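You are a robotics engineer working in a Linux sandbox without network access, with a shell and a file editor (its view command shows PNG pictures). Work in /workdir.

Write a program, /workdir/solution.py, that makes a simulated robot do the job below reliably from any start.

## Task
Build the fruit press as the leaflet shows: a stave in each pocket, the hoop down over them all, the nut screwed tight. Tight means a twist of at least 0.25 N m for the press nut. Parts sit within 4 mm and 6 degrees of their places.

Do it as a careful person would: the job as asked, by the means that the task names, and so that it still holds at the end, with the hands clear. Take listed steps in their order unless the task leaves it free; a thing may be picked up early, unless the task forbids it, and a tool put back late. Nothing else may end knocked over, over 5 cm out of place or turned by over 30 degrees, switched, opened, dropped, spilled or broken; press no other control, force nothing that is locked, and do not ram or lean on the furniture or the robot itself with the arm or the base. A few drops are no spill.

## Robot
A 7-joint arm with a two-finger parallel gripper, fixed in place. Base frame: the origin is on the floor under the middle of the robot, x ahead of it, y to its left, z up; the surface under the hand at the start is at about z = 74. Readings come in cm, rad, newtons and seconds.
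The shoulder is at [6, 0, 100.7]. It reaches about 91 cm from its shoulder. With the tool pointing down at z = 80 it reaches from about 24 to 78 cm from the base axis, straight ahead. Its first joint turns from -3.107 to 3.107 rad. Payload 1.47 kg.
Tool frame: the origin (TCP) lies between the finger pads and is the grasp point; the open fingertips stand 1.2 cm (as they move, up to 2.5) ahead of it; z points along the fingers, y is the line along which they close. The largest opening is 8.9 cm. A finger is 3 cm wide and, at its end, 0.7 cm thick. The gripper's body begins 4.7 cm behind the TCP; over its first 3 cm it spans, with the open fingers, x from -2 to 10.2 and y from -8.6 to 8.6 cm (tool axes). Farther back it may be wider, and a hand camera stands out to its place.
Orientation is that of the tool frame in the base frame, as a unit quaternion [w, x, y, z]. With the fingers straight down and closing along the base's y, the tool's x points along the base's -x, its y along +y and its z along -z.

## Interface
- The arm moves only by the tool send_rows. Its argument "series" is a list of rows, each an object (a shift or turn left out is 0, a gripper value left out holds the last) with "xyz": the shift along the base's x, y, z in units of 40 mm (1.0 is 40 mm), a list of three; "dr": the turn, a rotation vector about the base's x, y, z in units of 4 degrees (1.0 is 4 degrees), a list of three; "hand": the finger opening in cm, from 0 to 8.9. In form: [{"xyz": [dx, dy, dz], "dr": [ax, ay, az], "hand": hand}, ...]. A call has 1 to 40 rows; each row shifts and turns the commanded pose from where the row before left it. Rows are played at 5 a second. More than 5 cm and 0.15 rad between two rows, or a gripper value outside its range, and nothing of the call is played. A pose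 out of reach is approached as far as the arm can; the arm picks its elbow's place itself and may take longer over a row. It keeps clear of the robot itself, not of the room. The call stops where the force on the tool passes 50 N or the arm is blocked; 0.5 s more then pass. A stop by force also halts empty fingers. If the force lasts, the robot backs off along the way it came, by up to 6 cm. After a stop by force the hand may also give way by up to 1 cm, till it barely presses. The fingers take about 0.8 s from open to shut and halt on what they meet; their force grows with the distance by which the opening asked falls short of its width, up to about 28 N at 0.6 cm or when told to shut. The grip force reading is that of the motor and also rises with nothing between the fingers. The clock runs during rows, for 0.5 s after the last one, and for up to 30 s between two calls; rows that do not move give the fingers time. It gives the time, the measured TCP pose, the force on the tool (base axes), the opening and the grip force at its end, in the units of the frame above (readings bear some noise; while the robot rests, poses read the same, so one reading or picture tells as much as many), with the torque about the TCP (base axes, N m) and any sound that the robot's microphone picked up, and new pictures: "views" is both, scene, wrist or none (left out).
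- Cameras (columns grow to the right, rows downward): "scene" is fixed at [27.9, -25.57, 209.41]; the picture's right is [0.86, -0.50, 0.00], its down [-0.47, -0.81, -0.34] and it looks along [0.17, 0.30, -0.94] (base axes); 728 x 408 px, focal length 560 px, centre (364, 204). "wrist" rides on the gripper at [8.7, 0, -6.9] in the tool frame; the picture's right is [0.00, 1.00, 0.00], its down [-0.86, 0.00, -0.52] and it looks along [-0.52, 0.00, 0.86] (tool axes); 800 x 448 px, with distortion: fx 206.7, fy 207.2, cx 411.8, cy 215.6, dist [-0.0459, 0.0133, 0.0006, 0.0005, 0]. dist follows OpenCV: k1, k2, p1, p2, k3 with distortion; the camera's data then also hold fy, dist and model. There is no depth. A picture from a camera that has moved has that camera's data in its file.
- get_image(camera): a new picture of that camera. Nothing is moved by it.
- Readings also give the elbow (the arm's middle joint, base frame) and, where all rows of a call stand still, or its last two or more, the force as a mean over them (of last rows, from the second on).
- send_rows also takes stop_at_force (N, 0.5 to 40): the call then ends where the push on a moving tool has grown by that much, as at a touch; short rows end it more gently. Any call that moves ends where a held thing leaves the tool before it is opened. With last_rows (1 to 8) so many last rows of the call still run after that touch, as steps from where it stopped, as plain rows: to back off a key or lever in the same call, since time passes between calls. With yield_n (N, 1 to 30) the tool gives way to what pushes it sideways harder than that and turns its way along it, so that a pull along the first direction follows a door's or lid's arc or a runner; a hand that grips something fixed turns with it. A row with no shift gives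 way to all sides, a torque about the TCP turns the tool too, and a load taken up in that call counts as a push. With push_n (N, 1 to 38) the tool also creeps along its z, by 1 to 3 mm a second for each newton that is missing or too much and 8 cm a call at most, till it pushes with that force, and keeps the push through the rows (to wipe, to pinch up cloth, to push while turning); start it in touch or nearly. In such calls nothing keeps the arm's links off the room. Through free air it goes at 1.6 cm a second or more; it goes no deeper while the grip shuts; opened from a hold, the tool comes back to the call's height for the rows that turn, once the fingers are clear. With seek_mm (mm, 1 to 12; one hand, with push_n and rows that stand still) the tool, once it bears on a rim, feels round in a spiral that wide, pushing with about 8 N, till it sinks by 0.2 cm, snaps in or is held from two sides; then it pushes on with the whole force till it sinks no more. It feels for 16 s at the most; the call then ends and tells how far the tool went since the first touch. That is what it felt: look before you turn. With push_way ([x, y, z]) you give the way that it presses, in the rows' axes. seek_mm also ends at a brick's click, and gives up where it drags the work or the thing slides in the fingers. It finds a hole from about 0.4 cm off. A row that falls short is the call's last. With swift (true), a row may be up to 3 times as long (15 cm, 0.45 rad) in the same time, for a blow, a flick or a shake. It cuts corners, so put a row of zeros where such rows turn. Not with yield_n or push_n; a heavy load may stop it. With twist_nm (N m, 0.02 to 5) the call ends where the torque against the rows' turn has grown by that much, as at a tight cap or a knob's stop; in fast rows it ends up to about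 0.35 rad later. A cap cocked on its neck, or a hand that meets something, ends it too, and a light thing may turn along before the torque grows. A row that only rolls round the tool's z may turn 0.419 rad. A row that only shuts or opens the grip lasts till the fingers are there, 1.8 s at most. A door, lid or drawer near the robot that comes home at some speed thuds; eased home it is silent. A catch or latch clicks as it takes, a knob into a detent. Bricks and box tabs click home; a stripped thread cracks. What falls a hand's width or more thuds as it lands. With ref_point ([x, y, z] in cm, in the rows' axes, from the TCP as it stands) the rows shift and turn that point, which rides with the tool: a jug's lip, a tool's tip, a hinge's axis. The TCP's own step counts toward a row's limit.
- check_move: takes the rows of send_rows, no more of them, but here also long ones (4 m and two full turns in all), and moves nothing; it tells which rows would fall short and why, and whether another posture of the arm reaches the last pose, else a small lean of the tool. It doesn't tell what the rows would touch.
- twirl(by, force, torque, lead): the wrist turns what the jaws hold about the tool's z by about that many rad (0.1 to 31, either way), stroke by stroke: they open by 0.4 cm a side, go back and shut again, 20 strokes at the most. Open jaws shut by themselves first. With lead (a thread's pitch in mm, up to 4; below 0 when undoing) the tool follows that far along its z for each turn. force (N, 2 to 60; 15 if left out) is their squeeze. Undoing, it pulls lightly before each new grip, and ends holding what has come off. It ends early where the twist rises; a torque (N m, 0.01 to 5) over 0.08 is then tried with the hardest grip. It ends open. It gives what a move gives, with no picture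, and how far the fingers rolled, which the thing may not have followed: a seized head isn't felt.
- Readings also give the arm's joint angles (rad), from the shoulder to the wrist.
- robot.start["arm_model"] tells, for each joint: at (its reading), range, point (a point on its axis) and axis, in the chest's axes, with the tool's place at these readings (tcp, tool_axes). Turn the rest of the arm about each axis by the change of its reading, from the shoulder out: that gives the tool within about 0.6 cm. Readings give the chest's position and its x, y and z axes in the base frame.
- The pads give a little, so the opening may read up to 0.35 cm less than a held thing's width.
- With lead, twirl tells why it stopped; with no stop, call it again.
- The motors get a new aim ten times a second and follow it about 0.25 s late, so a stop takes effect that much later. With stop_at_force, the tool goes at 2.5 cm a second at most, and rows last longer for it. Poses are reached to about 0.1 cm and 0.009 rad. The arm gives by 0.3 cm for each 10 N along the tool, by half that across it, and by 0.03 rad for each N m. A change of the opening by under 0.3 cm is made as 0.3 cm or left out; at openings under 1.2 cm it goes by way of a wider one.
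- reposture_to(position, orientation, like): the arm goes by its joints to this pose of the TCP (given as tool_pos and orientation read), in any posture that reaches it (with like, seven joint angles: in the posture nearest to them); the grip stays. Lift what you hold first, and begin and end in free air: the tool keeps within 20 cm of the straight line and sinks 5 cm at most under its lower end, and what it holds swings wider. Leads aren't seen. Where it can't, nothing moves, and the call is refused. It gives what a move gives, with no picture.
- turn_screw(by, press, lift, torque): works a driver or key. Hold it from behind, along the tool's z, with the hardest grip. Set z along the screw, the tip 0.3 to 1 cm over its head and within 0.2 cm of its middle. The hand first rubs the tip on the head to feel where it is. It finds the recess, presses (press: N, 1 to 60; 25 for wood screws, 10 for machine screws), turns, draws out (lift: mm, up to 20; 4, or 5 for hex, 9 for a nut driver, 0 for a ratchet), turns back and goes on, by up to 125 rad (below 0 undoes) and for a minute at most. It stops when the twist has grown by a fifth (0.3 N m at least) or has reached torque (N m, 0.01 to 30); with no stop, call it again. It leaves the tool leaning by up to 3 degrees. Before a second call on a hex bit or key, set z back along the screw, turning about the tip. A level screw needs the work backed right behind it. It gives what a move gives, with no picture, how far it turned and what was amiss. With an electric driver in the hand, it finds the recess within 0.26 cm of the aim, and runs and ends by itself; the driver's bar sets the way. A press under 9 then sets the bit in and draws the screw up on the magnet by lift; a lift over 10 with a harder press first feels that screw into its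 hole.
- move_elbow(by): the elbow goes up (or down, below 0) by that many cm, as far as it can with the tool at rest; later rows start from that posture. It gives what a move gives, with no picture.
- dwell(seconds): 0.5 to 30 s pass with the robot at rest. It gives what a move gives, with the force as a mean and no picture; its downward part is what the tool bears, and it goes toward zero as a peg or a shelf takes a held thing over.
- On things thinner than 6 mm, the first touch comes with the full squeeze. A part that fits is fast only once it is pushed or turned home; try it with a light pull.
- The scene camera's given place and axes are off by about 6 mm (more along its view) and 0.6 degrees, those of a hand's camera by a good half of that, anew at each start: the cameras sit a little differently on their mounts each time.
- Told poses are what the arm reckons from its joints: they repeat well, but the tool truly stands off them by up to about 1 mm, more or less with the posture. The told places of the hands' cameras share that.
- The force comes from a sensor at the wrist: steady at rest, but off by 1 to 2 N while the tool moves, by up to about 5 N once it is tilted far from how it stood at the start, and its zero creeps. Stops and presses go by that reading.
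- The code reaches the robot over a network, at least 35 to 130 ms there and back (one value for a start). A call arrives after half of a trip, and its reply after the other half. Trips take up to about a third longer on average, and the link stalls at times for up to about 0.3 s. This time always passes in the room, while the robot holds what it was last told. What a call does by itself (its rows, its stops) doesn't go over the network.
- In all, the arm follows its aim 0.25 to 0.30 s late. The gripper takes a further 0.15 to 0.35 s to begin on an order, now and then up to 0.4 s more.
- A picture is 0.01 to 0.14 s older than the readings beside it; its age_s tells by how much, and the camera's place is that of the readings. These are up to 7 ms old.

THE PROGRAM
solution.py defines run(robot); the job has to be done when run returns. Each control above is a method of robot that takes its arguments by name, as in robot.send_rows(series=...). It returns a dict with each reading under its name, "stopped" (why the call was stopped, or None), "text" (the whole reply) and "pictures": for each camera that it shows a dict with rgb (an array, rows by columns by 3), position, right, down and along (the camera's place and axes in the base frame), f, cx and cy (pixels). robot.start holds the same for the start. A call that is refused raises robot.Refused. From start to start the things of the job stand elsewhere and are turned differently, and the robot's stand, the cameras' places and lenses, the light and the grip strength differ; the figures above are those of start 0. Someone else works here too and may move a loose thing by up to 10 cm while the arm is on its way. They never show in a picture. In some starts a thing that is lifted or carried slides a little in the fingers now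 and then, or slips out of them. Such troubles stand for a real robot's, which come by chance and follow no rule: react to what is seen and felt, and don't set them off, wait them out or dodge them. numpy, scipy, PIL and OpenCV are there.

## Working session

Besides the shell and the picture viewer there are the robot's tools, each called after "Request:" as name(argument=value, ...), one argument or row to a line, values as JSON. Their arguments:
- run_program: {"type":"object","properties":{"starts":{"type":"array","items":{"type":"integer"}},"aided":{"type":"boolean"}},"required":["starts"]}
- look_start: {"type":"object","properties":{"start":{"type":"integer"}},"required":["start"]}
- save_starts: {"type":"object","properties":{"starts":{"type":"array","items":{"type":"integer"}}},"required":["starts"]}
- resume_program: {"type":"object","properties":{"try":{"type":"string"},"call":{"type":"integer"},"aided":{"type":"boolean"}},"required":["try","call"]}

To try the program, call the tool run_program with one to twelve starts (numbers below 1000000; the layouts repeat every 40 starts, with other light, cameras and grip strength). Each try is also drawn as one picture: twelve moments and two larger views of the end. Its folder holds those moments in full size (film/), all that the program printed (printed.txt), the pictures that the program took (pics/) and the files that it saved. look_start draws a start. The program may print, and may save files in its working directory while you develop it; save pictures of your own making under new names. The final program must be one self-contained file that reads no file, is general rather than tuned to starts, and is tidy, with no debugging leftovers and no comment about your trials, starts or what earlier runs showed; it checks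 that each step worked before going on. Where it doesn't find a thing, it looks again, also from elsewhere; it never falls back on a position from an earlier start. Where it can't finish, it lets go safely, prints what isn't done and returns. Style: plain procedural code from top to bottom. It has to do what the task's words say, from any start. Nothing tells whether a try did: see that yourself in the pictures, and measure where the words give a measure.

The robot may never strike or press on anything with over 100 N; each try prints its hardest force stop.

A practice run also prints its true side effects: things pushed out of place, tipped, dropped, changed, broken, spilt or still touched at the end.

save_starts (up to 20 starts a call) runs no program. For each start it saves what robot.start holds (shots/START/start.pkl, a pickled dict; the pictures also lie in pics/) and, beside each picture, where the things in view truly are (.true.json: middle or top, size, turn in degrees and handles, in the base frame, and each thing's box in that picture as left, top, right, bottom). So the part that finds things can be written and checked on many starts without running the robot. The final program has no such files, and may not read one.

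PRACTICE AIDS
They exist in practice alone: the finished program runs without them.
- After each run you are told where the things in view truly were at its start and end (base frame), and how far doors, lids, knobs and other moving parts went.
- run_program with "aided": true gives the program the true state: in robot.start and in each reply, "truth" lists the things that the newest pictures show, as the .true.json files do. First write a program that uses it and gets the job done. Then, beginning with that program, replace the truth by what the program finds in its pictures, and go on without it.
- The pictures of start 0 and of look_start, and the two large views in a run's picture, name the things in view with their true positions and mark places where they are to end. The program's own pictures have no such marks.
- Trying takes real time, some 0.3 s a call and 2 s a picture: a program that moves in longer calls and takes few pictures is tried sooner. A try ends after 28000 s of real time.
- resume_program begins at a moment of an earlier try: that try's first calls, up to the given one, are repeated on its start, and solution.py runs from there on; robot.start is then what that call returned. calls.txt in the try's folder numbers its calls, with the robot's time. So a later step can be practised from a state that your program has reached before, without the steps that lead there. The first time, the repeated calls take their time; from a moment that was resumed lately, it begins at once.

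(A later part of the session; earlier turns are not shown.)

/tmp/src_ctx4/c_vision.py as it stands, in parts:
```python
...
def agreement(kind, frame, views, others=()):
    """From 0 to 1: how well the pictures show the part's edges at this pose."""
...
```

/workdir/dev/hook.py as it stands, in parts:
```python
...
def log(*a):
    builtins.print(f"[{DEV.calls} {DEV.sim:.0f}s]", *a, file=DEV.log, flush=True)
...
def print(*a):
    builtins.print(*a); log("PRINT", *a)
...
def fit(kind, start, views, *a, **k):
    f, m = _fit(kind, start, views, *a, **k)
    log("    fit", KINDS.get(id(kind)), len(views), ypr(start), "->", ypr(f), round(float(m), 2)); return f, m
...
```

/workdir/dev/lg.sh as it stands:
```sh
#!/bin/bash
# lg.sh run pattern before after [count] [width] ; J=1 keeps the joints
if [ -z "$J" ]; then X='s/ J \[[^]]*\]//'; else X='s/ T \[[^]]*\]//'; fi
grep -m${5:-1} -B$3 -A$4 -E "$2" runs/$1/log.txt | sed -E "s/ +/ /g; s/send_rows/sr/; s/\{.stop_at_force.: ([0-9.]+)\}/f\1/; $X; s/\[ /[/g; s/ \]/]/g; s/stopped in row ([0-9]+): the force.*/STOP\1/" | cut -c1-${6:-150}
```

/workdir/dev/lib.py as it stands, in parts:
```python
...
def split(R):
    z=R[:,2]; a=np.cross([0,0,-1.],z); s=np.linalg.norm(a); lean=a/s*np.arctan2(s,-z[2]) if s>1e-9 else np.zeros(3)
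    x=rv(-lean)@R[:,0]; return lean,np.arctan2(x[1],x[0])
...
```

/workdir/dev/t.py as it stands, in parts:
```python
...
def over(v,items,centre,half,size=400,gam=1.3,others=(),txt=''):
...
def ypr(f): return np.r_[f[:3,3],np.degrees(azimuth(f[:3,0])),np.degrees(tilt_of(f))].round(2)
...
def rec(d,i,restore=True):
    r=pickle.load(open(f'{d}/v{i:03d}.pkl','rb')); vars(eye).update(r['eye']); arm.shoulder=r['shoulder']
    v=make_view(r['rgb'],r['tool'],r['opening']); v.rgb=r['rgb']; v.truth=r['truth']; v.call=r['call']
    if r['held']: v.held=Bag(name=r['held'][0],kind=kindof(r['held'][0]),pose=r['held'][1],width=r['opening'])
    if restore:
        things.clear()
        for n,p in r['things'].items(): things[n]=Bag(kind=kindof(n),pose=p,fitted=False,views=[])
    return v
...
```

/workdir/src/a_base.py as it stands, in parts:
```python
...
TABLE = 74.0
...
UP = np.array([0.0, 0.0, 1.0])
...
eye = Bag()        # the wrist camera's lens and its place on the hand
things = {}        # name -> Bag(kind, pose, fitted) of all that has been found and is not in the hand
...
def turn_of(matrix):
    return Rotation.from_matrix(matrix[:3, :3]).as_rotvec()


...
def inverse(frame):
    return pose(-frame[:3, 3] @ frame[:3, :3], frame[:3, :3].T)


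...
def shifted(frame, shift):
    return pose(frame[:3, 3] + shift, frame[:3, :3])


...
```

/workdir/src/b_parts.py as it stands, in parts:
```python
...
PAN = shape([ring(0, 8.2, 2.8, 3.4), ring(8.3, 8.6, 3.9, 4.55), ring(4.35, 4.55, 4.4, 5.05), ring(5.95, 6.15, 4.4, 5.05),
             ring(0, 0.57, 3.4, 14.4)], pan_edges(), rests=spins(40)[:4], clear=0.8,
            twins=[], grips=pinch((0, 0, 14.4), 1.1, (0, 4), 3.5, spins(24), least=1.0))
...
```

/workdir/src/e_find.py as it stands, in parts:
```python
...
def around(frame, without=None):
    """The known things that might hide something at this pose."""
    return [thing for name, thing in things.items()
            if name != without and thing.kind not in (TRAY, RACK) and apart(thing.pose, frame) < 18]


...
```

Request:
run_program(
  starts=[3,4,6,8,27,30],
  aided=true,
)

```text
start 3: the program ran to its end; ended at 1183 s after 551 calls; force stops 0; side effects: none; picture: runs/019_start3/film.png
truly, at the start (base frame, cm): press pan middle [40.9, -21.1, 81.3], turned 50.0 degrees; stave middle [38.5, 14.1, 78.8], turned 1.0 degrees; stave middle [43.0, 14.1, 78.8], turned 1.0 degrees; stave middle [47.5, 14.2, 78.8], turned 1.0 degrees; stave middle [38.6, 7.7, 78.8], turned 1.0 degrees; stave middle [43.1, 7.7, 78.8], turned 1.0 degrees; stave middle [47.6, 7.8, 78.8], turned 1.0 degrees; stave middle [38.7, 1.3, 78.8], turned 1.0 degrees; stave middle [43.2, 1.3, 78.8], turned 1.0 degrees; stave middle [47.7, 1.4, 78.8], turned 1.0 degrees; stave middle [52.1, 7.9, 78.8], turned 1.0 degrees; basket hoop middle [54.8, -49.5, 75.9], turned -90.0 degrees; strainer disc middle [42.2, -44.9, 75.7], turned -90.0 degrees; pressing plate middle [41.3, -59.4, 77.1], turned -105.0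 degrees; spacer block middle [27.5, -40.9, 76.1], turned 69.0 degrees; thrust washer middle [34.3, -47.7, 75.4], turned 75.0 degrees
truly, at the end (base frame, cm): press pan middle [40.9, -21.1, 81.3], turned 50.0 degrees; stave middle [43.1, -25.0, 81.2], turned -58.0 degrees; stave middle [35.6, -18.6, 81.2], turned 158.0 degrees; stave middle [35.3, -21.9, 81.2], turned -166.0 degrees; stave middle [37.0, -24.6, 81.2], turned -130.0 degrees; stave middle [40.7, -15.4, 81.2], turned -94.0 degrees; stave middle [37.6, -16.2, 81.2], turned -58.0 degrees; stave middle [40.0, -25.8, 81.2], turned -94.0 degrees; basket hoop middle [40.4, -20.7, 84.3], turned -130.0 degrees; pressing plate middle [40.4, -20.6, 80.9], turned -70.0 degrees; spacer block middle [40.3, -20.6, 84.6], turned 105.0 degrees; thrust washer middle [40.3, -20.6, 86.6], turned 109.0 degrees; press nut middle [40.3, -20.6, 88.2], turned 33.0 degrees; stave board middle [49.1, 7.8, 75.3], turned -89.0 degrees; press parts board middle [45.8, -51.5, 74.5], turned -90.0 degrees; press leaflet middle [79.6, -22.9, 87.3], turned -89.0 degrees
The press is built.
sim 1182.7 calls 551 pics 78 real 1336

start 4: the program ran to its end; ended at 1564 s after 842 calls; force stops 0; side effects: none; picture: runs/019_start4/film.png
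truly, at the start (base frame, cm): press pan middle [48.6, 24.1, 81.3], turned 154.0 degrees; stave middle [17.2, 39.0, 78.8], turned 48.0 degrees; stave middle [20.1, 42.4, 78.8], turned 48.0 degrees; stave middle [23.1, 45.8, 78.8], turned 48.0 degrees; stave middle [22.0, 34.8, 78.8], turned 48.0 degrees; stave middle [24.9, 38.2, 78.8], turned 48.0 degrees; stave middle [27.9, 41.5, 78.8], turned 48.0 degrees; stave middle [26.7, 30.5, 78.8], turned 48.0 degrees; stave middle [29.7, 33.9, 78.8], turned 48.0 degrees; stave middle [32.7, 37.3, 78.8], turned 48.0 degrees; stave middle [30.9, 44.9, 78.8], turned 48.0 degrees; basket hoop middle [80.7, 6.8, 75.9], turned -20.0 degrees; strainer disc middle [59.1, 7.1, 75.7], turned 123.0 degrees; pressing plate middle [67.8, -2.6, 77.1], turned -50.0 degrees; spacer block middle [51.1, 2.2, 76.6], turned -50.0 degrees; thrust washer middle [56.0, -1.7, 75.4], turned -30.0 degrees
truly, at the end (base frame, cm): press pan middle [48.7, 24.1, 81.3], turned 154.0 degrees; stave middle [17.2, 39.0, 78.8], turned 49.0 degrees; stave middle [20.2, 42.4, 78.8], turned 49.0 degrees; stave middle [23.1, 45.8, 78.8], turned 49.0 degrees; stave middle [22.0, 34.8, 78.8], turned 49.0 degrees; stave middle [25.0, 38.2, 78.8], turned 49.0 degrees; stave middle [27.9, 41.5, 78.8], turned 49.0 degrees; stave middle [37.7, 17.9, 77.8], turned -60.0 degrees; stave middle [43.2, 22.4, 81.2], turned 11.0 degrees; stave middle [43.6, 25.6, 81.2], turned -26.0 degrees; stave middle [30.9, 44.9, 78.8], turned 49.0 degrees; basket hoop middle [80.7, 6.8, 75.9], turned -20.0 degrees; pressing plate middle [48.4, 23.4, 80.9], turned -14.0 degrees; spacer block middle [51.1, 2.2, 76.6], turned -50.0 degrees; thrust washer middle [56.0, -1.7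, 75.4], turned -30.0 degrees; press nut middle [58.4, -10.4, 76.2], turned -30.0 degrees
stave 0: it does not go in
stave 0: it does not go in
stave 0: it does not go in
stave 0: it does not go in
stave 0: it does not go in
stave 0: it does not go in
stave 0: it does not go in
stave 0: it does not go in
stave 0: it does not go in
stave 0: it does not go in
stave 0: it does not go in
stave 0: it does not go in
Not done: the stave 0 is not in its place
sim 1563.6 calls 842 pics 55 real 1602

start 6: the program ran to its end; ended at 1178 s after 553 calls; force stops 0; side effects: none; picture: runs/019_start6/film.png
truly, at the start (base frame, cm): press pan middle [58.4, 18.3, 81.3], turned 31.0 degrees; stave middle [35.3, 38.8, 78.8], turned 44.0 degrees; stave middle [38.5, 41.9, 78.8], turned 44.0 degrees; stave middle [41.8, 45.0, 78.8], turned 44.0 degrees; stave middle [39.7, 34.2, 78.8], turned 44.0 degrees; stave middle [42.9, 37.3, 78.8], turned 44.0 degrees; stave middle [46.2, 40.4, 78.8], turned 44.0 degrees; stave middle [44.1, 29.6, 78.8], turned 44.0 degrees; stave middle [47.3, 32.7, 78.8], turned 44.0 degrees; stave middle [50.6, 35.8, 78.8], turned 44.0 degrees; stave middle [49.5, 43.5, 78.8], turned 44.0 degrees; basket hoop middle [91.6, 7.1, 75.9], turned -43.0 degrees; strainer disc middle [79.7, 1.0, 75.7], turned -43.0 degrees; pressing plate middle [88.6, -7.3, 77.1], turned -43.0 degrees; spacer block middle [68.8, -0.1, 76.1], turned -117.0 degrees; thrust washer middle [74.6, -6.3, 75.4], turned 41.0 degrees
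truly, at the end (base frame, cm): press pan middle [58.4, 18.3, 81.3], turned 31.0 degrees; stave middle [61.9, 15.6, 81.2], turned -41.0 degrees; stave middle [59.2, 13.9, 81.2], turned -77.0 degrees; stave middle [52.8, 19.5, 81.2], turned -5.0 degrees; stave middle [54.1, 22.4, 81.2], turned -41.0 degrees; stave middle [53.5, 16.3, 81.2], turned -149.0 degrees; stave middle [55.9, 14.2, 81.2], turned -113.0 degrees; basket hoop middle [57.9, 19.0, 84.3], turned 31.0 degrees; pressing plate middle [58.0, 19.0, 80.9], turned -28.0 degrees; spacer block middle [58.0, 19.0, 84.6], turned 2.0 degrees; thrust washer middle [58.0, 18.9, 86.6], turned 58.0 degrees; press nut middle [58.0, 19.0, 88.2], turned -95.0 degrees; stave board middle [47.3, 41.4, 75.3], turned -47.0 degrees; press leaflet middle [79.3, 46.3, 87.3], turned -48.0 degrees; press parts board middle [87.0, -0.8, 74.5], turned -43.0 degrees
The press is built.
sim 1178.1 calls 553 pics 81 real 1287

start 8: the program ran to its end; ended at 1449 s after 677 calls; force stops 0; side effects: none; picture: runs/019_start8/film.png
truly, at the start (base frame, cm): press pan middle [68.9, 21.5, 81.3], turned 36.0 degrees; stave middle [34.2, 39.9, 78.8], turned 27.0 degrees; stave middle [38.3, 41.9, 78.8], turned 27.0 degrees; stave middle [42.3, 43.9, 78.8], turned 27.0 degrees; stave middle [37.1, 34.2, 78.8], turned 27.0 degrees; stave middle [41.1, 36.2, 78.8], turned 27.0 degrees; stave middle [45.2, 38.2, 78.8], turned 27.0 degrees; stave middle [40.0, 28.4, 78.8], turned 27.0 degrees; stave middle [44.0, 30.5, 78.8], turned 27.0 degrees; stave middle [48.0, 32.5, 78.8], turned 27.0 degrees; stave middle [49.2, 40.2, 78.8], turned 27.0 degrees; basket hoop middle [90.7, 9.7, 75.9], turned -45.0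 degrees; strainer disc middle [78.6, 4.0, 75.7], turned -45.0 degrees; pressing plate middle [87.2, -4.6, 77.1], turned -45.0 degrees; spacer block middle [70.2, -1.2, 76.6], turned -45.0 degrees; thrust washer middle [75.1, -6.0, 75.4], turned -45.0 degrees
truly, at the end (base frame, cm): press pan middle [59.8, 20.2, 81.3], turned 37.0 degrees; stave middle [63.6, 17.8, 81.2], turned -35.0 degrees; stave middle [61.0, 15.9, 81.2], turned -71.0 degrees; stave middle [57.7, 15.8, 81.2], turned -107.0 degrees; stave middle [55.2, 17.7, 81.2], turned -144.0 degrees; stave middle [54.1, 20.8, 81.2], turned 0.0 degrees; stave middle [55.1, 23.8, 81.2], turned -35.0 degrees; basket hoop middle [59.3, 20.8, 84.3], turned 37.0 degrees; pressing plate middle [59.4, 20.8, 80.9], turned -23.0 degrees; spacer block middle [59.3, 20.8, 84.6], turned -23.0 degrees; thrust washer middle [59.3, 20.8, 86.6], turned -23.0 degrees; press nut middle [59.3, 20.8, 88.2], turned -96.0 degrees; stave board middle [46.5, 38.8, 75.3], turned -63.0 degrees; press leaflet middle [79.3, 49.5, 87.3], turned -51.0 degrees; press parts board middle [85.8, 1.9, 74.5], turned -45.0 degrees
strainer: the arm fell short
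strainer: the arm fell short
strainer: the arm fell short
strainer: the arm fell short
strainer: the arm fell short
The press is built.
sim 1449.2 calls 677 pics 111 real 1441

start 27: the program ran to its end; ended at 775 s after 341 calls; force stops 0; side effects: none; picture: runs/019_start27/film.png
truly, at the start (base frame, cm): press pan middle [64.1, 34.3, 81.3], turned -109.0 degrees; stave middle [31.6, 50.0, 78.8], turned 37.0 degrees; stave middle [35.2, 52.7, 78.8], turned 37.0 degrees; stave middle [38.8, 55.4, 78.8], turned 37.0 degrees; stave middle [35.4, 44.9, 78.8], turned 37.0 degrees; stave middle [39.0, 47.5, 78.8], turned 37.0 degrees; stave middle [42.6, 50.2, 78.8], turned 37.0 degrees; stave middle [39.3, 39.7, 78.8], turned 37.0 degrees; stave middle [42.9, 42.4, 78.8], turned 37.0 degrees; stave middle [46.5, 45.1, 78.8], turned 37.0 degrees; stave middle [46.3, 52.9, 78.8], turned 37.0 degrees; basket hoop middle [85.7, 16.2, 75.9], turned -46.0 degrees; strainer disc middle [70.8, 13.7, 75.7], turned -40.0 degrees; pressing plate middle [78.8, 3.8, 77.1], turned 55.0 degrees; spacer block middle [65.0, 5.6, 76.6], turned -46.0 degrees; thrust washer middle [69.8, 0.7, 75.4], turned -46.0 degrees
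truly, at the end (base frame, cm): press pan middle [63.0, 33.6, 81.3], turned -110.0 degrees; stave middle [31.6, 50.0, 78.8], turned 37.0 degrees; stave middle [35.2, 52.7, 78.8], turned 37.0 degrees; stave middle [38.8, 55.4, 78.8], turned 37.0 degrees; stave middle [35.4, 44.9, 78.8], turned 37.0 degrees; stave middle [39.0, 47.5, 78.8], turned 37.0 degrees; stave middle [42.6, 50.2, 78.8], turned 37.0 degrees; stave middle [39.3, 39.7, 78.8], turned 37.0 degrees; stave middle [42.9, 42.4, 78.8], turned 37.0 degrees; stave middle [46.5, 45.1, 78.8], turned 37.0 degrees; stave middle [46.3, 52.9, 78.8], turned 37.0 degrees; basket hoop middle [85.7, 16.2, 75.9], turned -46.0 degrees; strainer disc middle [70.8, 13.7, 75.7], turned -40.0 degrees; pressing plate middle [78.8, 3.8, 77.1], turned 55.0 degrees; spacer block middle [65.0, 5.6, 76.6], turned -46.0 degrees; thrust washer middle [69.8, 0.7, 75.4], turned -46.0 degrees
strainer: the arm fell short
strainer: the arm fell short
strainer: the arm fell short
strainer: the arm fell short
strainer: the arm fell short
strainer: the arm fell short
strainer: the arm fell short
strainer: the arm fell short
strainer: the arm fell short
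strainer: the arm fell short
strainer: the arm fell short
strainer: the arm fell short
Not done: the strainer is not in its place
sim 775.3 calls 341 pics 83 real 685

start 30: the program ran to its end; ended at 1495 s after 726 calls; force stops 0; side effects: none; picture: runs/019_start30/film.png
truly, at the start (base frame, cm): press pan middle [40.0, -31.7, 81.3], turned -33.0 degrees; stave middle [35.7, 4.7, 78.8], turned -6.0 degrees; stave middle [40.2, 4.2, 78.8], turned -6.0 degrees; stave middle [44.7, 3.8, 78.8], turned -6.0 degrees; stave middle [35.1, -1.7, 78.8], turned -6.0 degrees; stave middle [39.6, -2.1, 78.8], turned -6.0 degrees; stave middle [44.1, -2.6, 78.8], turned -6.0 degrees; stave middle [34.5, -8.1, 78.8], turned -6.0 degrees; stave middle [39.0, -8.5, 78.8], turned -6.0 degrees; stave middle [43.4, -8.9, 78.8], turned -6.0 degrees; stave middle [48.5, -3.0, 78.8], turned -6.0 degrees; basket hoop middle [54.9, -59.7, 75.9], turned -85.0 degrees; strainer disc middle [41.9, -56.2, 75.7], turned -85.0 degrees; pressing plate middle [43.0, -68.4, 77.1], turned -85.0 degrees; spacer block middle [32.2, -54.8, 76.6], turned -85.0 degrees; thrust washer middle [33.3, -62.6, 75.4], turned 59.0 degrees
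truly, at the end (base frame, cm): press pan middle [40.0, -31.7, 81.3], turned -33.0 degrees; stave middle [42.3, -36.0, 81.2], turned -69.0 degrees; stave middle [39.1, -36.1, 81.2], turned -105.0 degrees; stave middle [36.4, -34.4, 81.2], turned -141.0 degrees; stave middle [35.2, -31.3, 81.2], turned -177.0 degrees; stave middle [38.6, -26.2, 81.2], turned -69.0 degrees; stave middle [41.8, -26.0, 81.2], turned -105.0 degrees; stave middle [44.5, -27.8, 81.2], turned 39.0 degrees; stave middle [45.6, -30.8, 81.2], turned 2.0 degrees; stave middle [36.1, -28.2, 81.2], turned 147.0 degrees; basket hoop middle [40.5, -31.2, 84.3], turned -33.0 degrees; pressing plate middle [40.4, -31.1, 80.9], turned -73.0 degrees; spacer block middle [40.4, -31.1, 84.6], turned -74.0 degrees; thrust washer middle [40.4, -31.1, 86.6], turned 82.0 degrees; press nut middle [40.4, -31.1, 88.2], turned -158.0 degrees; stave board middle [45.5, -2.6, 75.3], turned -96.0 degrees
washer: it slipped out of the fingers
nut: it slipped out of the fingers
nut: it is no longer where it was
nut: it is no longer where it was
nut: it is no longer where it was
nut: the fingers met something on the way to it
nut: the fingers missed it
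The press is built.
sim 1495.0 calls 726 pics 119 real 1546
```

```bash
cd /workdir; python3 dev/rep.py runs/019_* | cut -c1-520 | grep ==; J=1 dev/lg.sh 019_start27 "STEP grasp" 1 22
```

```text
== 019_start27 {find}{find} str:{fetc}{refi}[P47]{fetc}{refi}[P73]{fetc}{refi}[P100]{fetc}{refi}[P127]{fetc}{refi}[P155]{fetc}{refi}[P181]{fetc}{refi}[P207]{fetc}{refi}[P231]{fetc}{refi}[P256]{fetc}{refi}[P284]{fetc}{refi}[P309]{fetc}{refi}[P337][P339] | j3 0.6 elb 8 rep 1
== 019_start3 {find}{find} str:iL pla:iL 0:iL 1:xiL 2:iL 3:iL 4:xiL 5:iL 9:iL 6:iL 7:iL 8:iL hoo:iL spa:iL was:iL nut:xxttttttttttttT[P549] | j3 1.3 elb 10 rep 3
== 019_start30 {find}{find} str:iL pla:iL 2:iL 1:iL 0:iL 5:iL 4:iL 9:iL 3:iL 8:iL 7:iL 6:iL hoo:iL spa:iL was:[P361]{find}iL nut:{set_}<thud>[P429]{find}{set_}[P468][P480][P493][P505][P521]{find}{set_}{set_}xttttttttttttT[P724] | j3 1.3 elb 34 rep 6
== 019_start4 {find}{find} str:iL pla:iL 2:iL 1:xiL 0:xxxxxxxxxxxxxxx[P194]xxxxxxxxxxxxxxx[P247]{put_}{set_}xxxxxxxxxxxxxxx[P318]xxxxxxxxxxxxxxx[P369]{put_}{set_}xxxxxxxxxxxxxxx[P440]xxxxxxxxxxxxxxx[P489]{put_}{set_}xxxxxxxxxxxxxxx[P556]xxxxxxxxxxxxxxx[P605]{put_}{set_}xxxxxxxxxxxxxxx[P674]xxxxxxxxxxxxxxx[P729]{put_}{set_}xxxxxxxxxxxxxxx[P791]xxxxxxxxxixxxxx[P835][P835]{put_}{set_} | j3 1.2 elb 14 rep 2
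== 019_start6 {find}{find} str:iL pla:iL 1:iL 0:iL 2:iL 4:iL 3:iL 5:iL 9:iL 7:iL 6:iL 8:iL hoo:iL spa:iL was:iL nut:{set_}xttttttttttttT[P551] | j3 1.3 elb 19 rep 2
== 019_start8 {find}{find} str:{fetc}{refi}[P50]{fetc}{refi}[P77]{fetc}{refi}[P102]{fetc}{refi}[P128]{fetc}{refi}[P153]iL pla:iL 2:iL 1:iL 0:iL 9:iiL 5:iL 4:iL 3:iL 8:iL 7:iL 6:iL hoo:iL spa:iS was:iL nut:{set_}xttttttttttttT[P675] | j3 1.3 elb 15 rep 4
[36 154s] fit PAN 3 [64.9 33.94 73.98 -109.21 0.12] -> [64.93 33.99 73.98 -109.21 0.13] 0.91
[36 154s] STEP grasp pan
[37 155s] sr 2 [64.74, 34.6, 95.68] F [-0.1, -0.2, 0.1] w 8.87 J [0.2 0.9 0.5 0.9 -0.1 1.4 -1.5] 
[38 161s] sr 22 [64.24, 33.72, 94.53] F [0.0, 0.0, 0.1] w 2.72 J [0.4 0.6 0.1 1.2 -0.1 1.1 0.1] 
[39 161s] pic 16
[39 161s] fit PAN 1 [64.93 33.99 74. -109.21 0.] -> [64.93 33.97 73.99 -109.22 0.04] 0.9
[40 162s] sr 4 [64.72, 33.92, 90.54] F [0.2, -0.1, -0.1] w 2.72 J [0.4 0.7 0.1 1.3 -0.1 1. 0.1] 
[41 165s] sr 12 f6 [65.03, 34.03, 87.52] F [0.2, -0.5, -0.3] w 2.72 J [0.4 0.7 0.1 1.3 -0.1 1. 0.1] 
[42 167s] sr 3 [65.03, 34.03, 87.54] F [-0.1, -0.6, 0.0] w 2.72 J [0.4 0.7 0.1 1.3 -0.1 1. 0.1] 
[43 168s] sr 1 [65.02, 34.05, 87.54] F [0.0, 0.1, -0.2] w 1.12 J [0.4 0.7 0.1 1.3 -0.1 1. 0.1] 
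[44 170s] sr 6 [64.92, 34.04, 87.61] F [4.8, 3.2, -14.1] w 1.12 J [0.4 0.7 0.1 1.3 -0.1 1. 0.1] 
[45 171s] sr 3 [64.92, 34.04, 87.61] F [4.9, 3.2, -14.1] w 1.12 J [0.4 0.7 0.1 1.3 -0.1 1. 0.1] 
[45 171s] STEP let_go 
[46 173s] sr 1 [65.01, 34.06, 87.58] F [0.2, 0.0, 0.0] w 2.68 J [0.4 0.7 0.1 1.3 -0.1 1. 0.1] 
[47 176s] sr 8 [65.02, 34.02, 93.7] F [0.1, -0.1, 0.0] w 2.68 J [0.4 0.7 0.1 1.2 -0.1 1.1 0.1] 
[47 176s] PRINT strainer: the arm fell short
[48 177s] sr 1 [65.02, 34.02, 93.69] F [0.0, -0.2, -0.2] w 3.69 J [0.4 0.7 0.1 1.2 -0.1 1.1 0.1] 
[49 179s] sr 9 [65.05, 34.02, 99.71] F [0.0, -0.3, -0.1] w 3.69 J [0.5 0.7 0.1 1. -0.1 1.3 0.1] 
[49 179s] STEP fetch_pan 
[49 179s] STEP refind_pan 
[50 180s] sr 2 [65.05, 34.02, 99.7] F [0.0, -0.4, -0.1] w 3.69 J [0.5 0.7 0.1 1. -0.1 1.3 0.1] 
[51 184s] sr 11 [51.17, 26.07, 103.37] F [0.5, -0.1, -0.1] w 8.87 J [0.4 -0.2 0.1 2.3 0.1 0.5 -0.] 
[52 184s] pic 17
[53 187s] sr 13 [67.13, 35.25, 103.46] F [0.0, -0.3, 0.0] w 8.87 J [0.4 0.6 0.2 1.1 -0.1 1.1 0.] 
```

View /workdir/runs/019_start3/film.png

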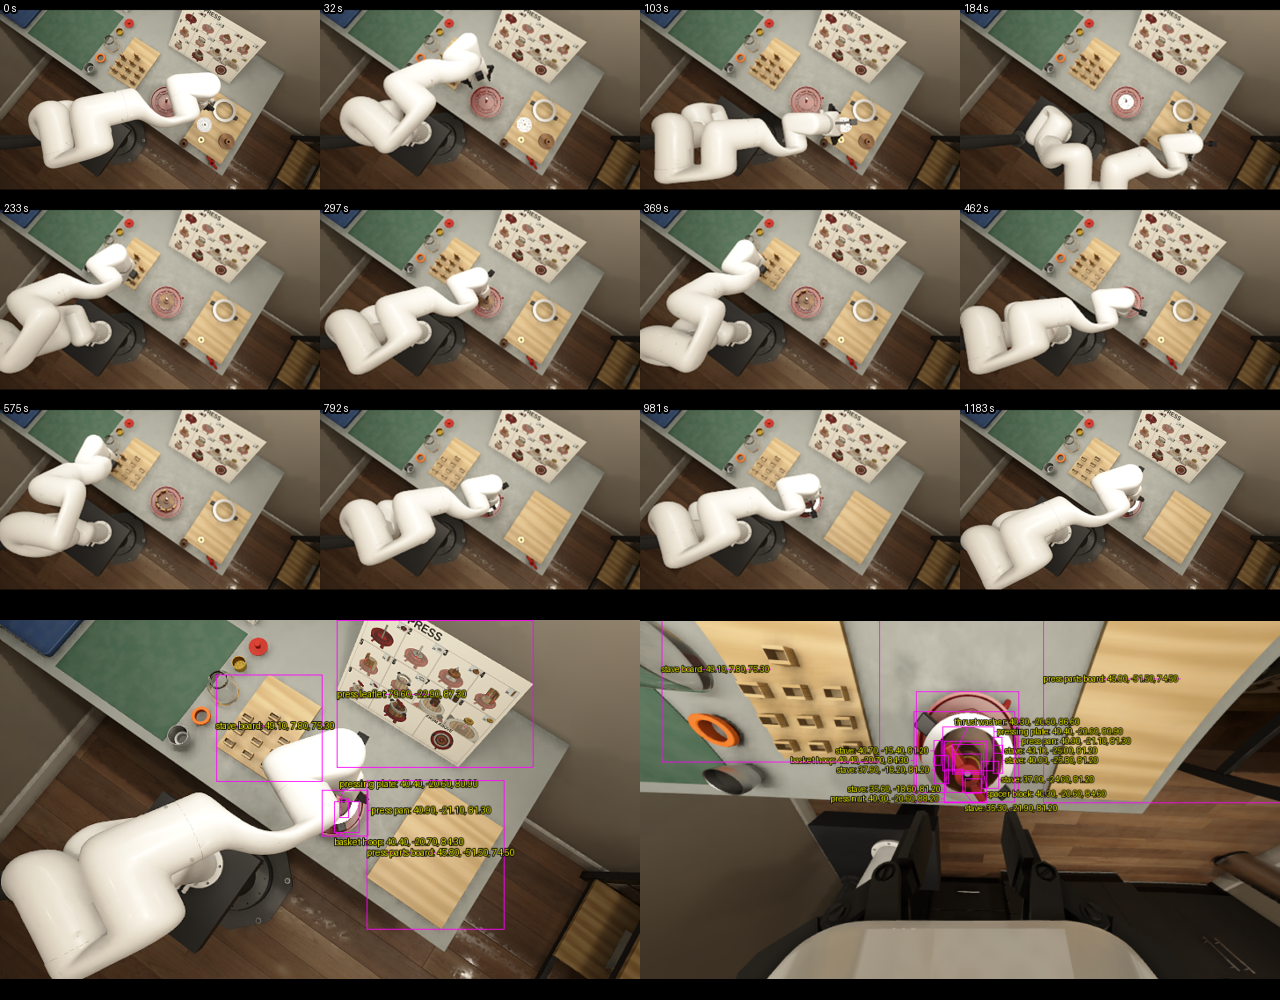

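```bash
cd /workdir; grep -E "fit PAN [36]|sr.*w 1.1|send_rows.*w 1.1" runs/019_start8/log.txt | sed -E 's/ +/ /g; s/ J \[.*//; s/\[[0-9. -]*\] ->//' | cut -c1-120 | head -24; echo; dev/lg.sh 019_start4 "STEP install stave 0" 0 30 | cut -c1-130
```

```text
[17 41s] fit PAN 6  [68.32 22.11 73.92 -0.29 0.06] 0.9
[35 151s] fit PAN 3  [68.32 22.11 73.91 35.69 0.07] 0.91
[46 169s] send_rows 1 [68.3, 22.08, 87.38] F [-0.2, 0.5, -0.7] T [-0.07, -0.06, 0.05] w 1.13
[47 171s] send_rows 6 [68.17, 22.07, 87.47] F [3.8, 2.4, -14.0] T [-0.03, -0.08, 0.0] w 1.13
[48 172s] send_rows 3 [68.17, 22.07, 87.46] F [3.8, 2.5, -14.2] T [-0.05, -0.1, 0.01] w 1.13
[63 204s] fit PAN 3  [68.34 22.1 73.96 35.68 0.02] 0.9
[73 223s] send_rows 1 [68.42, 22.05, 87.39] F [0.0, 1.1, -0.1] T [-0.07, 0.0, -0.03] w 1.13
[74 225s] send_rows 6 [68.29, 22.06, 87.47] F [4.2, 2.7, -13.2] T [-0.02, -0.23, -0.01] w 1.13
[75 226s] send_rows 3 [68.29, 22.06, 87.47] F [4.4, 2.6, -13.5] T [-0.01, -0.19, -0.01] w 1.13
[90 259s] fit PAN 3  [68.33 22.07 73.96 35.62 0.03] 0.91
[98 272s] send_rows 1 [68.34, 22.13, 87.37] F [-0.3, 0.5, -0.7] T [-0.11, -0.11, 0.0] w 1.13
[99 274s] send_rows 6 [68.14, 22.13, 87.43] F [4.3, 2.5, -15.5] T [-0.04, -0.17, 0.02] w 1.13
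[100 276s] send_rows 3 [68.15, 22.13, 87.42] F [4.2, 2.3, -14.6] T [-0.06, -0.13, 0.01] w 1.13
[115 308s] fit PAN 3  [68.18 22.08 73.96 35.93 0.02] 0.91
[124 328s] send_rows 1 [68.18, 22.08, 87.42] F [0.4, 0.9, -0.7] T [-0.13, -0.03, 0.01] w 1.15
[125 330s] send_rows 6 [67.99, 22.05, 87.44] F [4.0, 2.3, -14.8] T [-0.05, -0.21, 0.02] w 1.15
[126 331s] send_rows 3 [67.99, 22.05, 87.44] F [4.0, 2.3, -14.8] T [-0.07, -0.23, 0.03] w 1.15
[141 365s] fit PAN 3  [59.27 20.78 73.96 0.59 0.04] 0.93
[149 380s] send_rows 1 [59.32, 20.78, 87.42] F [-0.2, 0.0, -0.6] T [-0.15, -0.14, 0.05] w 1.13
[150 382s] send_rows 6 [59.07, 20.78, 87.54] F [2.8, 3.0, -16.2] T [-0.14, -0.19, 0.03] w 1.13
[151 383s] send_rows 3 [59.1, 20.79, 87.52] F [3.2, 2.9, -13.9] T [-0.13, -0.17, 0.03] w 1.13

[128 306s] STEP install stave 0
[128 306s] PLAN stave 0 [26.75 30.2 75.01 49.17 0.03] w 1.0 pitch 0 goal [44.93 19.43 77.4 -133.23 0.] True
[128 306s] STEP grasp stave 0
[129 307s] sr 2 [43.34, 22.26, 89.92] F [-0.1, 0.2, -0.1] T [-0.02, -0.03, 0.0] w 0.0 
[130 310s] sr 12 [26.75, 30.12, 90.22] F [0.0, 0.4, 0.1] T [-0.04, 0.0, 0.01] w 2.61 
[131 310s] pic 27
[131 310s] fit STAVE 1 [26.75 30.2 75.01 49.17 0.03] -> [26.95 30.43 75.01 49.18 0.03] 0.7
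[132 312s] sr 4 [26.95, 30.43, 86.22] F [-0.2, 0.2, 0.2] T [-0.02, -0.01, 0.01] w 2.61 
[133 315s] sr 12 f6 [26.96, 30.45, 83.25] F [-0.3, 0.3, 0.3] T [-0.04, -0.04, 0.01] w 2.61 
[134 316s] sr 3 [26.96, 30.45, 83.26] F [-0.4, 0.2, 0.2] T [-0.02, -0.05, 0.01] w 2.61 
[135 317s] sr 3 [26.96, 30.45, 83.26] F [-0.3, 0.2, 0.3] T [-0.02, -0.03, 0.01] w 2.61 
[136 318s] sr 3 [26.98, 30.42, 83.16] F [-0.2, 0.2, 0.1] T [-0.02, -0.02, 0.0] w 2.61 
[137 320s] sr 1 [26.98, 30.43, 83.15] F [-0.2, 0.1, 0.1] T [-0.01, -0.03, 0.0] w 0.99 
[138 321s] sr 6 [26.97, 30.39, 85.42] F [-0.4, 0.1, -0.2] T [0.0, -0.05, 0.0] w 0.99 
[138 321s] STEP hover 
[139 322s] move_elbow 0 {'by': 10} [26.97, 30.38, 85.41] F [-0.4, 0.1, -0.2] T [0.0, -0.06, 0.0] w 0.99 
[140 331s] sr 39 [41.42, 15.63, 87.95] F [-0.4, 0.2, -0.2] T [-0.02, -0.06, 0.0] w 0.99 
[141 331s] pic 28
[141 331s] fit PAN 1 [48.49 23.22 74. 154.77 0.] -> [48.48 23.26 74. 154.94 0.01] 0.5
[141 331s] fit HELD_STAVE 1 [41.44 15.59 79.81 -133.18 0.2] -> [41.27 15.56 79.95 -133.23 1.09] 0.7
[142 333s] sr 9 [45.1, 19.42, 87.88] F [-0.3, -0.1, -0.1] T [0.02, -0.05, 0.0] w 0.99 
[142 333s] STEP insert 
[143 335s] sr 5 [45.1, 19.4, 87.58] F [-0.4, 0.0, -0.1] T [0.01, -0.06, 0.01] w 0.99 
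[144 336s] sr 3 [45.11, 19.41, 87.59] F [-0.4, 0.0, -0.1] T [0.01, -0.06, 0.01] w 0.99 
[145 337s] sr 3 [45.11, 19.41, 87.59] F [-0.4, 0.0, -0.1] T [0.01, -0.07, 0.01] w 0.99 
[146 339s] sr 3 [45.11, 19.41, 87.59] F [-0.5, 0.0, -0.1] T [0.01, -0.06, 0.01] w 0.99 
[147 341s] sr 11 f10 [45.15, 19.37, 87.16] F [-0.6, 0.1, 1.0] T [0.0, -0.06, 0.0] w 0.99 STOP9
[148 342s] sr 5 [45.08, 19.28, 87.56] F [-0.4, 0.0, -0.2] T [0.01, -0.06, 0.0] w 0.99 
[149 344s] sr 3 [45.08, 19.28, 87.55] F [-0.5, 0.0, -0.1] T [0.01, -0.08, 0.01] w 0.99 
[150 346s] sr 11 f10 [45.19, 19.32, 87.16] F [-2.7, -0.4, 5.8] T [-0.09, 0.03, -0.03] w 0.99 STOP9
[151 348s] sr 5 [44.91, 19.5, 87.5] F [-0.4, -0.1, -0.1] T [0.02, -0.06, -0.01] w 0.99 
```

```bash
cd /workdir; grep -E "fit (PAN|HELD)" runs/019_start4/log.txt | sed -E 's/ +/ /g; s/\[[0-9. -]*\] ->//' | cut -c1-90 | sed -n '5,34p'; cat > /tmp/a.py <<'E'
exec(open('/workdir/dev/t.py').read())
d='runs/019_start4'; ims=[]
for i in (24,26,28,29):
    v=rec(d,i); p=things['pan'].pose
    ims.append(over(v,[(PAN,p)],p[:3,3]+4*UP,10,size=560,others=around(p,'pan'),txt=str(i)))
print(ypr(inverse(eye.told_mount)@eye.mount), np.degrees(turn_of(inverse(eye.told_mount)@eye.mount)))
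cv2.imwrite('dev/v.png',np.vstack([np.hstack(ims[:2]),np.hstack(ims[2:])]))
E
python3 /tmp/a.py
```

```text
[4 9s] fit PAN 1  [47.83 19.46 74. 8.66 0. ] 0.3
[4 9s] fit PAN 1  [47.97 19.56 74. 25.38 0.01] 0.3
[4 9s] fit PAN 1  [47.97 19.51 74. 14.63 0.01] 0.3
[4 9s] fit PAN 1  [61.09 -3.91 74. 17.36 0.01] 0.2
[4 9s] fit PAN 1  [48.14 19.46 74. 15.65 0.01] 0.27
[4 9s] fit PAN 1  [61.47 -5. 74. 27.6 0.01] 0.21
[4 9s] fit PAN 1  [60.69 -5.11 74. 8.7 0.01] 0.18
[4 9s] fit PAN 1  [33.61 -3.31 74. 28.39 0. ] 0.15
[20 43s] fit PAN 1  [47.78 22.91 73.78 10.5 0.01] 0.9
[20 43s] fit PAN 6  [48.06 23.07 74. 11.14 0.1 ] 0.67
[48 160s] fit PAN 1  [ 48.13 23.15 74. 155.05 0.1 ] 0.83
[51 166s] fit PAN 1  [ 48.19 23.09 74.01 155.05 0. ] 0.84
[70 202s] fit PAN 1  [ 48.13 23.16 74. 155.13 0. ] 0.86
[73 207s] fit PAN 1  [ 48.17 23.16 74. 155.12 0. ] 0.9
[92 244s] fit PAN 1  [ 48.34 23.11 74. 154.82 0.01] 0.81
[92 244s] fit HELD_STAVE 1  [ 38.64 27.35 79.77 -24.78 1.65] 0.54
[92 244s] fit HELD_STAVE 1  [ 38.3 26.58 80.23 -24.76 7.1 ] 0.54
[92 244s] fit HELD_STAVE 1  [ 38.7 27.51 80.07 -24.77 0.78] 0.72
[92 244s] fit HELD_STAVE 1  [ 38.79 27.7 80.26 -24.79 6.15] 0.58
[92 244s] fit HELD_STAVE 1  [ 38.23 26.44 79.98 -24.77 6.43] 0.53
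[92 244s] fit HELD_STAVE 1  [ 38.66 27.4 79.84 -24.78 1.32] 0.71
[92 244s] fit HELD_STAVE 1  [ 38.64 27.36 79.61 -24.74 2.73] 0.71
[92 244s] fit HELD_STAVE 1  [ 38.35 26.69 79.43 -24.77 6.4 ] 0.37
[92 244s] fit HELD_STAVE 1  [ 38.61 27.3 79.61 -24.79 2.01] 0.71
[92 244s] fit HELD_STAVE 1  [ 38.85 27.79 79.48 -24.77 6.69] 0.47
[92 244s] fit HELD_STAVE 1  [ 38.44 26.9 80.37 -24.79 6.01] 0.54
[92 244s] fit HELD_STAVE 1  [ 38.72 27.57 80.19 -24.79 0.76] 0.72
[92 244s] fit HELD_STAVE 1  [ 39.11 28.43 80.1 -24.79 6.74] 0.44
[92 244s] fit HELD_STAVE 1  [ 38.61 27.3 79.82 -24.79 5.02] 0.54
[92 244s] fit HELD_STAVE 1  [ 38.68 27.46 79.96 -24.8 0.99] 0.71
[-0.02 -0.4  -0.11 -0.6   0.18] [-0.174  0.037 -0.596]
```

View /workdir/dev/v.png

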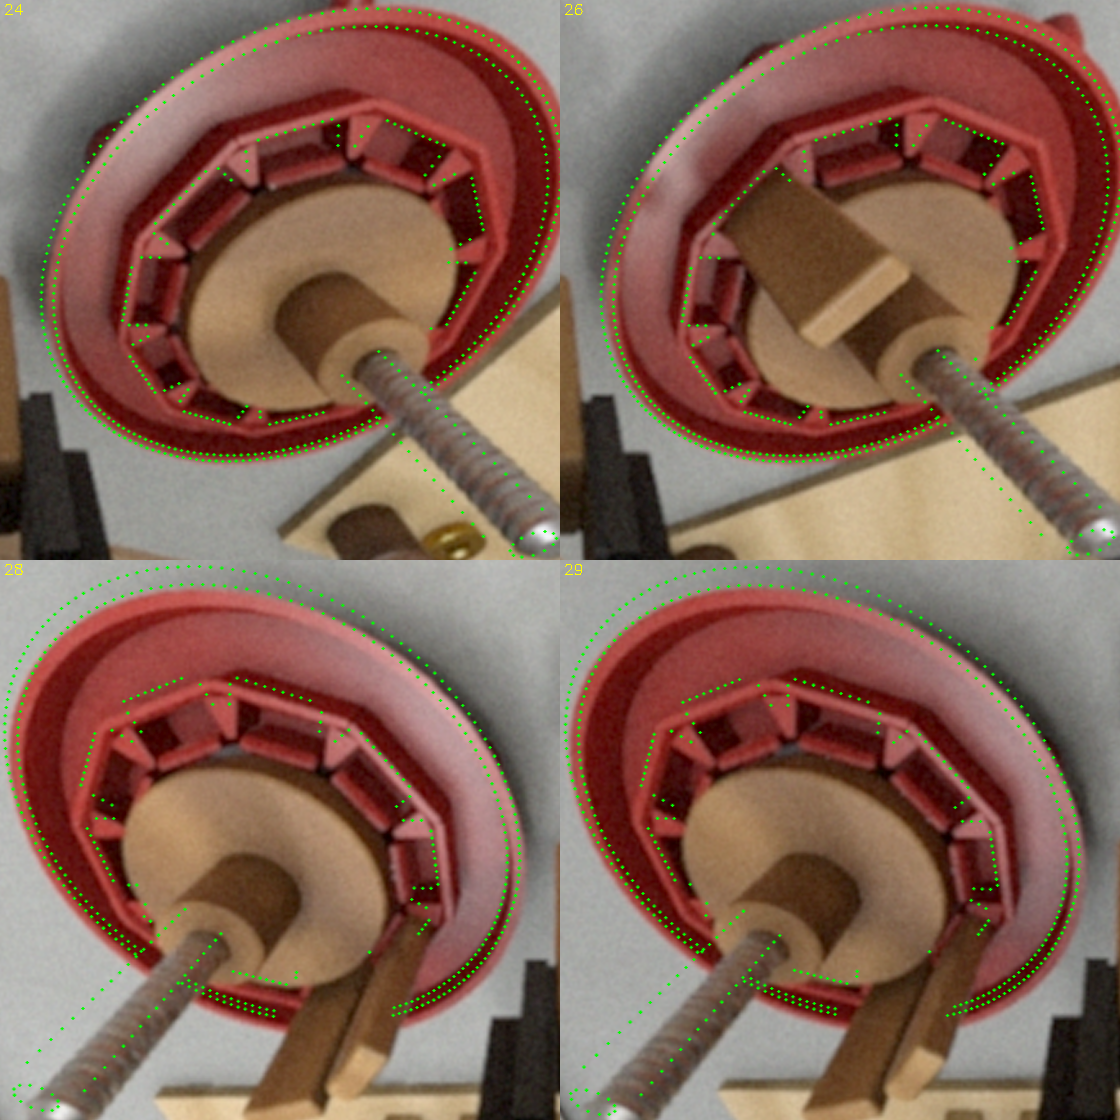

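```bash
cd /workdir; cat > /tmp/a.py <<'E'
exec(open('/workdir/dev/t.py').read())
def views_of(d):
    L=open(d+'/log.txt').read().split('\n'); k=[i for i,l in enumerate(L) if 'fit PAN 6' in l][-1]
    n=[int(l.split()[-1]) for l in L[:k] if ' pic ' in l][-6:]
    V=[rec(d,i) for i in n]; return V,things['pan'].pose
if __name__=='__main__':
  for d in ('runs/019_start4','runs/019_start3'):
    V,g=views_of(d); eye.mount=eye.told_mount
    print(d,[t for t in V[0].truth if 'pan' in str(t)][:1] if 0 else '')
    f,_=fit(PAN,g,V[-1:],(1,1,0.3,0.001,0.001,0.2),reaches=(6,4,3,2)); f[2,3]=TABLE
    for v in V:
        q,m=fit(PAN,f,[v],(1,1,0.5,0.001,0.001,0.1),reaches=(10,8,6,4,3,2,2)); print('  single',ypr(q),round(m,2))
    q,m=fit(PAN,f,V,(1,1,0.02,0.001,0.001,0.1),reaches=(10,8,6,4,3,2,2,1.5,1.5),mount_doubt=(0.4,0.4,0.4,0.006,0.006,0.006))
    print(ypr(q),m,[round(agreement(PAN,q,[v]),2) for v in V],(inverse(eye.told_mount)@eye.mount)[:3,3],np.degrees(turn_of(inverse(eye.told_mount)@eye.mount)))
E
cp /tmp/a.py dev/calib.py; python3 /tmp/a.py; grep -h "fit PAN 6" runs/01[4-9]*/log.txt | awk '{print $NF}' | tr '\n' ' '
```

```text
runs/019_start4 
  single [48.14 23.67 72.95 11.11  0.02] 0.6
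  single [48.19 23.14 74.6   7.85  0.1 ] 0.71
  single [47.78 22.91 73.94 10.43  0.03] 0.91
  single [48.2  22.98 74.43 12.06  0.06] 0.59
  single [48.38 22.86 73.32 10.65  0.05] 0.47
  single [47.79 22.9  73.84 10.48  0.02] 0.9
[48.06 23.07 74.   11.14  0.1 ] 0.6689758 [np.float32(0.62), np.float32(0.59), np.float32(0.91), np.float32(0.52), np.float32(0.49), np.float32(0.89)] [-0.025 -0.404 -0.109] [-0.174  0.037 -0.596]
runs/019_start3 
  single [ 40.25 -20.68  73.54  13.52   0.02] 0.87
  single [ 40.26 -20.8   73.68  13.75   0.11] 0.87
  single [ 40.68 -20.7   73.99  13.96   0.07] 0.95
  single [ 40.29 -20.3   73.62  13.78   0.14] 0.87
  single [ 40.2  -20.17  73.75  13.87   0.08] 0.9
  single [ 40.78 -20.65  73.93  14.05   0.05] 0.93
[ 40.26 -20.54  73.98  14.16   0.07] 0.90974474 [np.float32(0.91), np.float32(0.87), np.float32(0.93), np.float32(0.87), np.float32(0.9), np.float32(0.93)] [-0.077  0.111  0.034] [-0.749  0.433 -0.152]
0.91 0.91 0.91 0.9 0.91 0.89 0.91 0.91 0.89 0.89 0.91 0.91 0.66 0.68 0.01 0.91 0.03 0.89 0.91 0.91 0.91 0.67 0.91 0.9 
```

```bash
cd /workdir; cat > /tmp/a.py <<'E'
exec(open('/workdir/dev/calib.py').read().split("if __name__")[0])
V,g=views_of('runs/019_start4')
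for dx,dy in [(0,0),(0,.6),(0,-.6),(.6,0),(-.6,0),(.6,.6),(-.6,.6),(.6,-.6),(-.6,-.6)]:
    t=time.time(); eye.mount=shifted(eye.told_mount,(dx,dy,0))
    f,_=fit(PAN,g,V[-1:],(1,1,0.3,0.001,0.001,0.2),reaches=(8,6,4,3,2)); f[2,3]=TABLE
    q,m=fit(PAN,f,V,(1,1,0.02,0.001,0.001,0.1),reaches=(10,8,6,4,3,2,2,1.5,1.5),mount_doubt=(0.4,0.4,0.4,0.006,0.006,0.006))
    print(dx,dy,ypr(q),round(m,2),round(min(agreement(PAN,q,[v]) for v in V),2),(eye.mount-eye.told_mount)[:3,3],np.degrees(turn_of(inverse(eye.told_mount)@eye.mount)),round(time.time()-t,1))
E
python3 /tmp/a.py; for r in 3 6 8 30; do grep -A1 -E " pic " runs/019_start$r/log.txt | grep "fit PAN 1" | tail -n +3 | awk '{printf "%s ", $NF}'; echo; done
```

```text
0 0 [48.06 23.06 74.   11.1   0.1 ] 0.67 0.49 [ 0.41  -0.023  0.119] [-0.195  0.042 -0.582] 0.2
0 0.6 [47.98 22.74 74.06 11.28  0.11] 0.56 0.31 [0.657 0.341 0.07 ] [-1.013 -0.186 -0.788] 0.2
0 -0.6 [47.66 23.33 74.08  8.94  0.14] 0.58 0.39 [ 0.589 -0.477  0.068] [-0.865  0.097  1.456] 0.2
0.6 0 [48.27 23.31 74.   10.25  0.06] 0.86 0.81 [ 0.627 -0.172  0.311] [-0.167  0.124  0.188] 0.2
-0.6 0 [47.58 22.82 74.   11.29  0.03] 0.49 0.25 [-0.15  -0.009 -0.173] [-0.013 -0.025 -0.861] 0.2
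0.6 0.6 [48.24 22.98 74.   11.48  0.13] 0.63 0.41 [ 0.497  0.571 -0.437] [ 1.007 -0.7   -1.332] 0.2
-0.6 0.6 [47.73 22.33 73.98 11.14  0.01] 0.44 0.19 [-0.26   0.481 -0.231] [ 0.011  0.004 -0.731] 0.2
0.6 -0.6 [48.26 23.3  74.01  9.93  0.02] 0.86 0.81 [ 0.629 -0.218  0.283] [-0.152  0.207  0.475] 0.2
-0.6 -0.6 [47.43 23.23 73.93 10.05  0.03] 0.5 0.25 [-0.255 -0.543 -0.139] [0.285 0.18  0.441] 0.2
0.9 0.88 0.93 0.94 0.89 0.9 0.9 0.91 0.88 0.84 0.85 0.84 0.82 0.82 0.79 0.82 0.81 0.84 0.83 0.86 0.86 
0.88 0.91 0.91 0.91 0.89 0.9 0.89 0.9 0.88 0.87 0.85 0.83 0.83 0.83 0.77 0.82 0.83 0.81 0.83 0.88 0.87 
0.89 0.94 0.93 0.93 0.9 0.9 0.9 0.91 0.91 0.88 0.9 0.88 0.89 0.88 0.84 0.83 0.81 0.8 0.82 0.71 0.76 0.8 0.8 0.8 0.86 0.86 
0.88 0.88 0.91 0.92 0.89 0.89 0.88 0.88 0.88 0.88 0.86 0.81 0.84 0.82 0.72 0.8 0.75 0.77 0.77 0.88 0.86 
```

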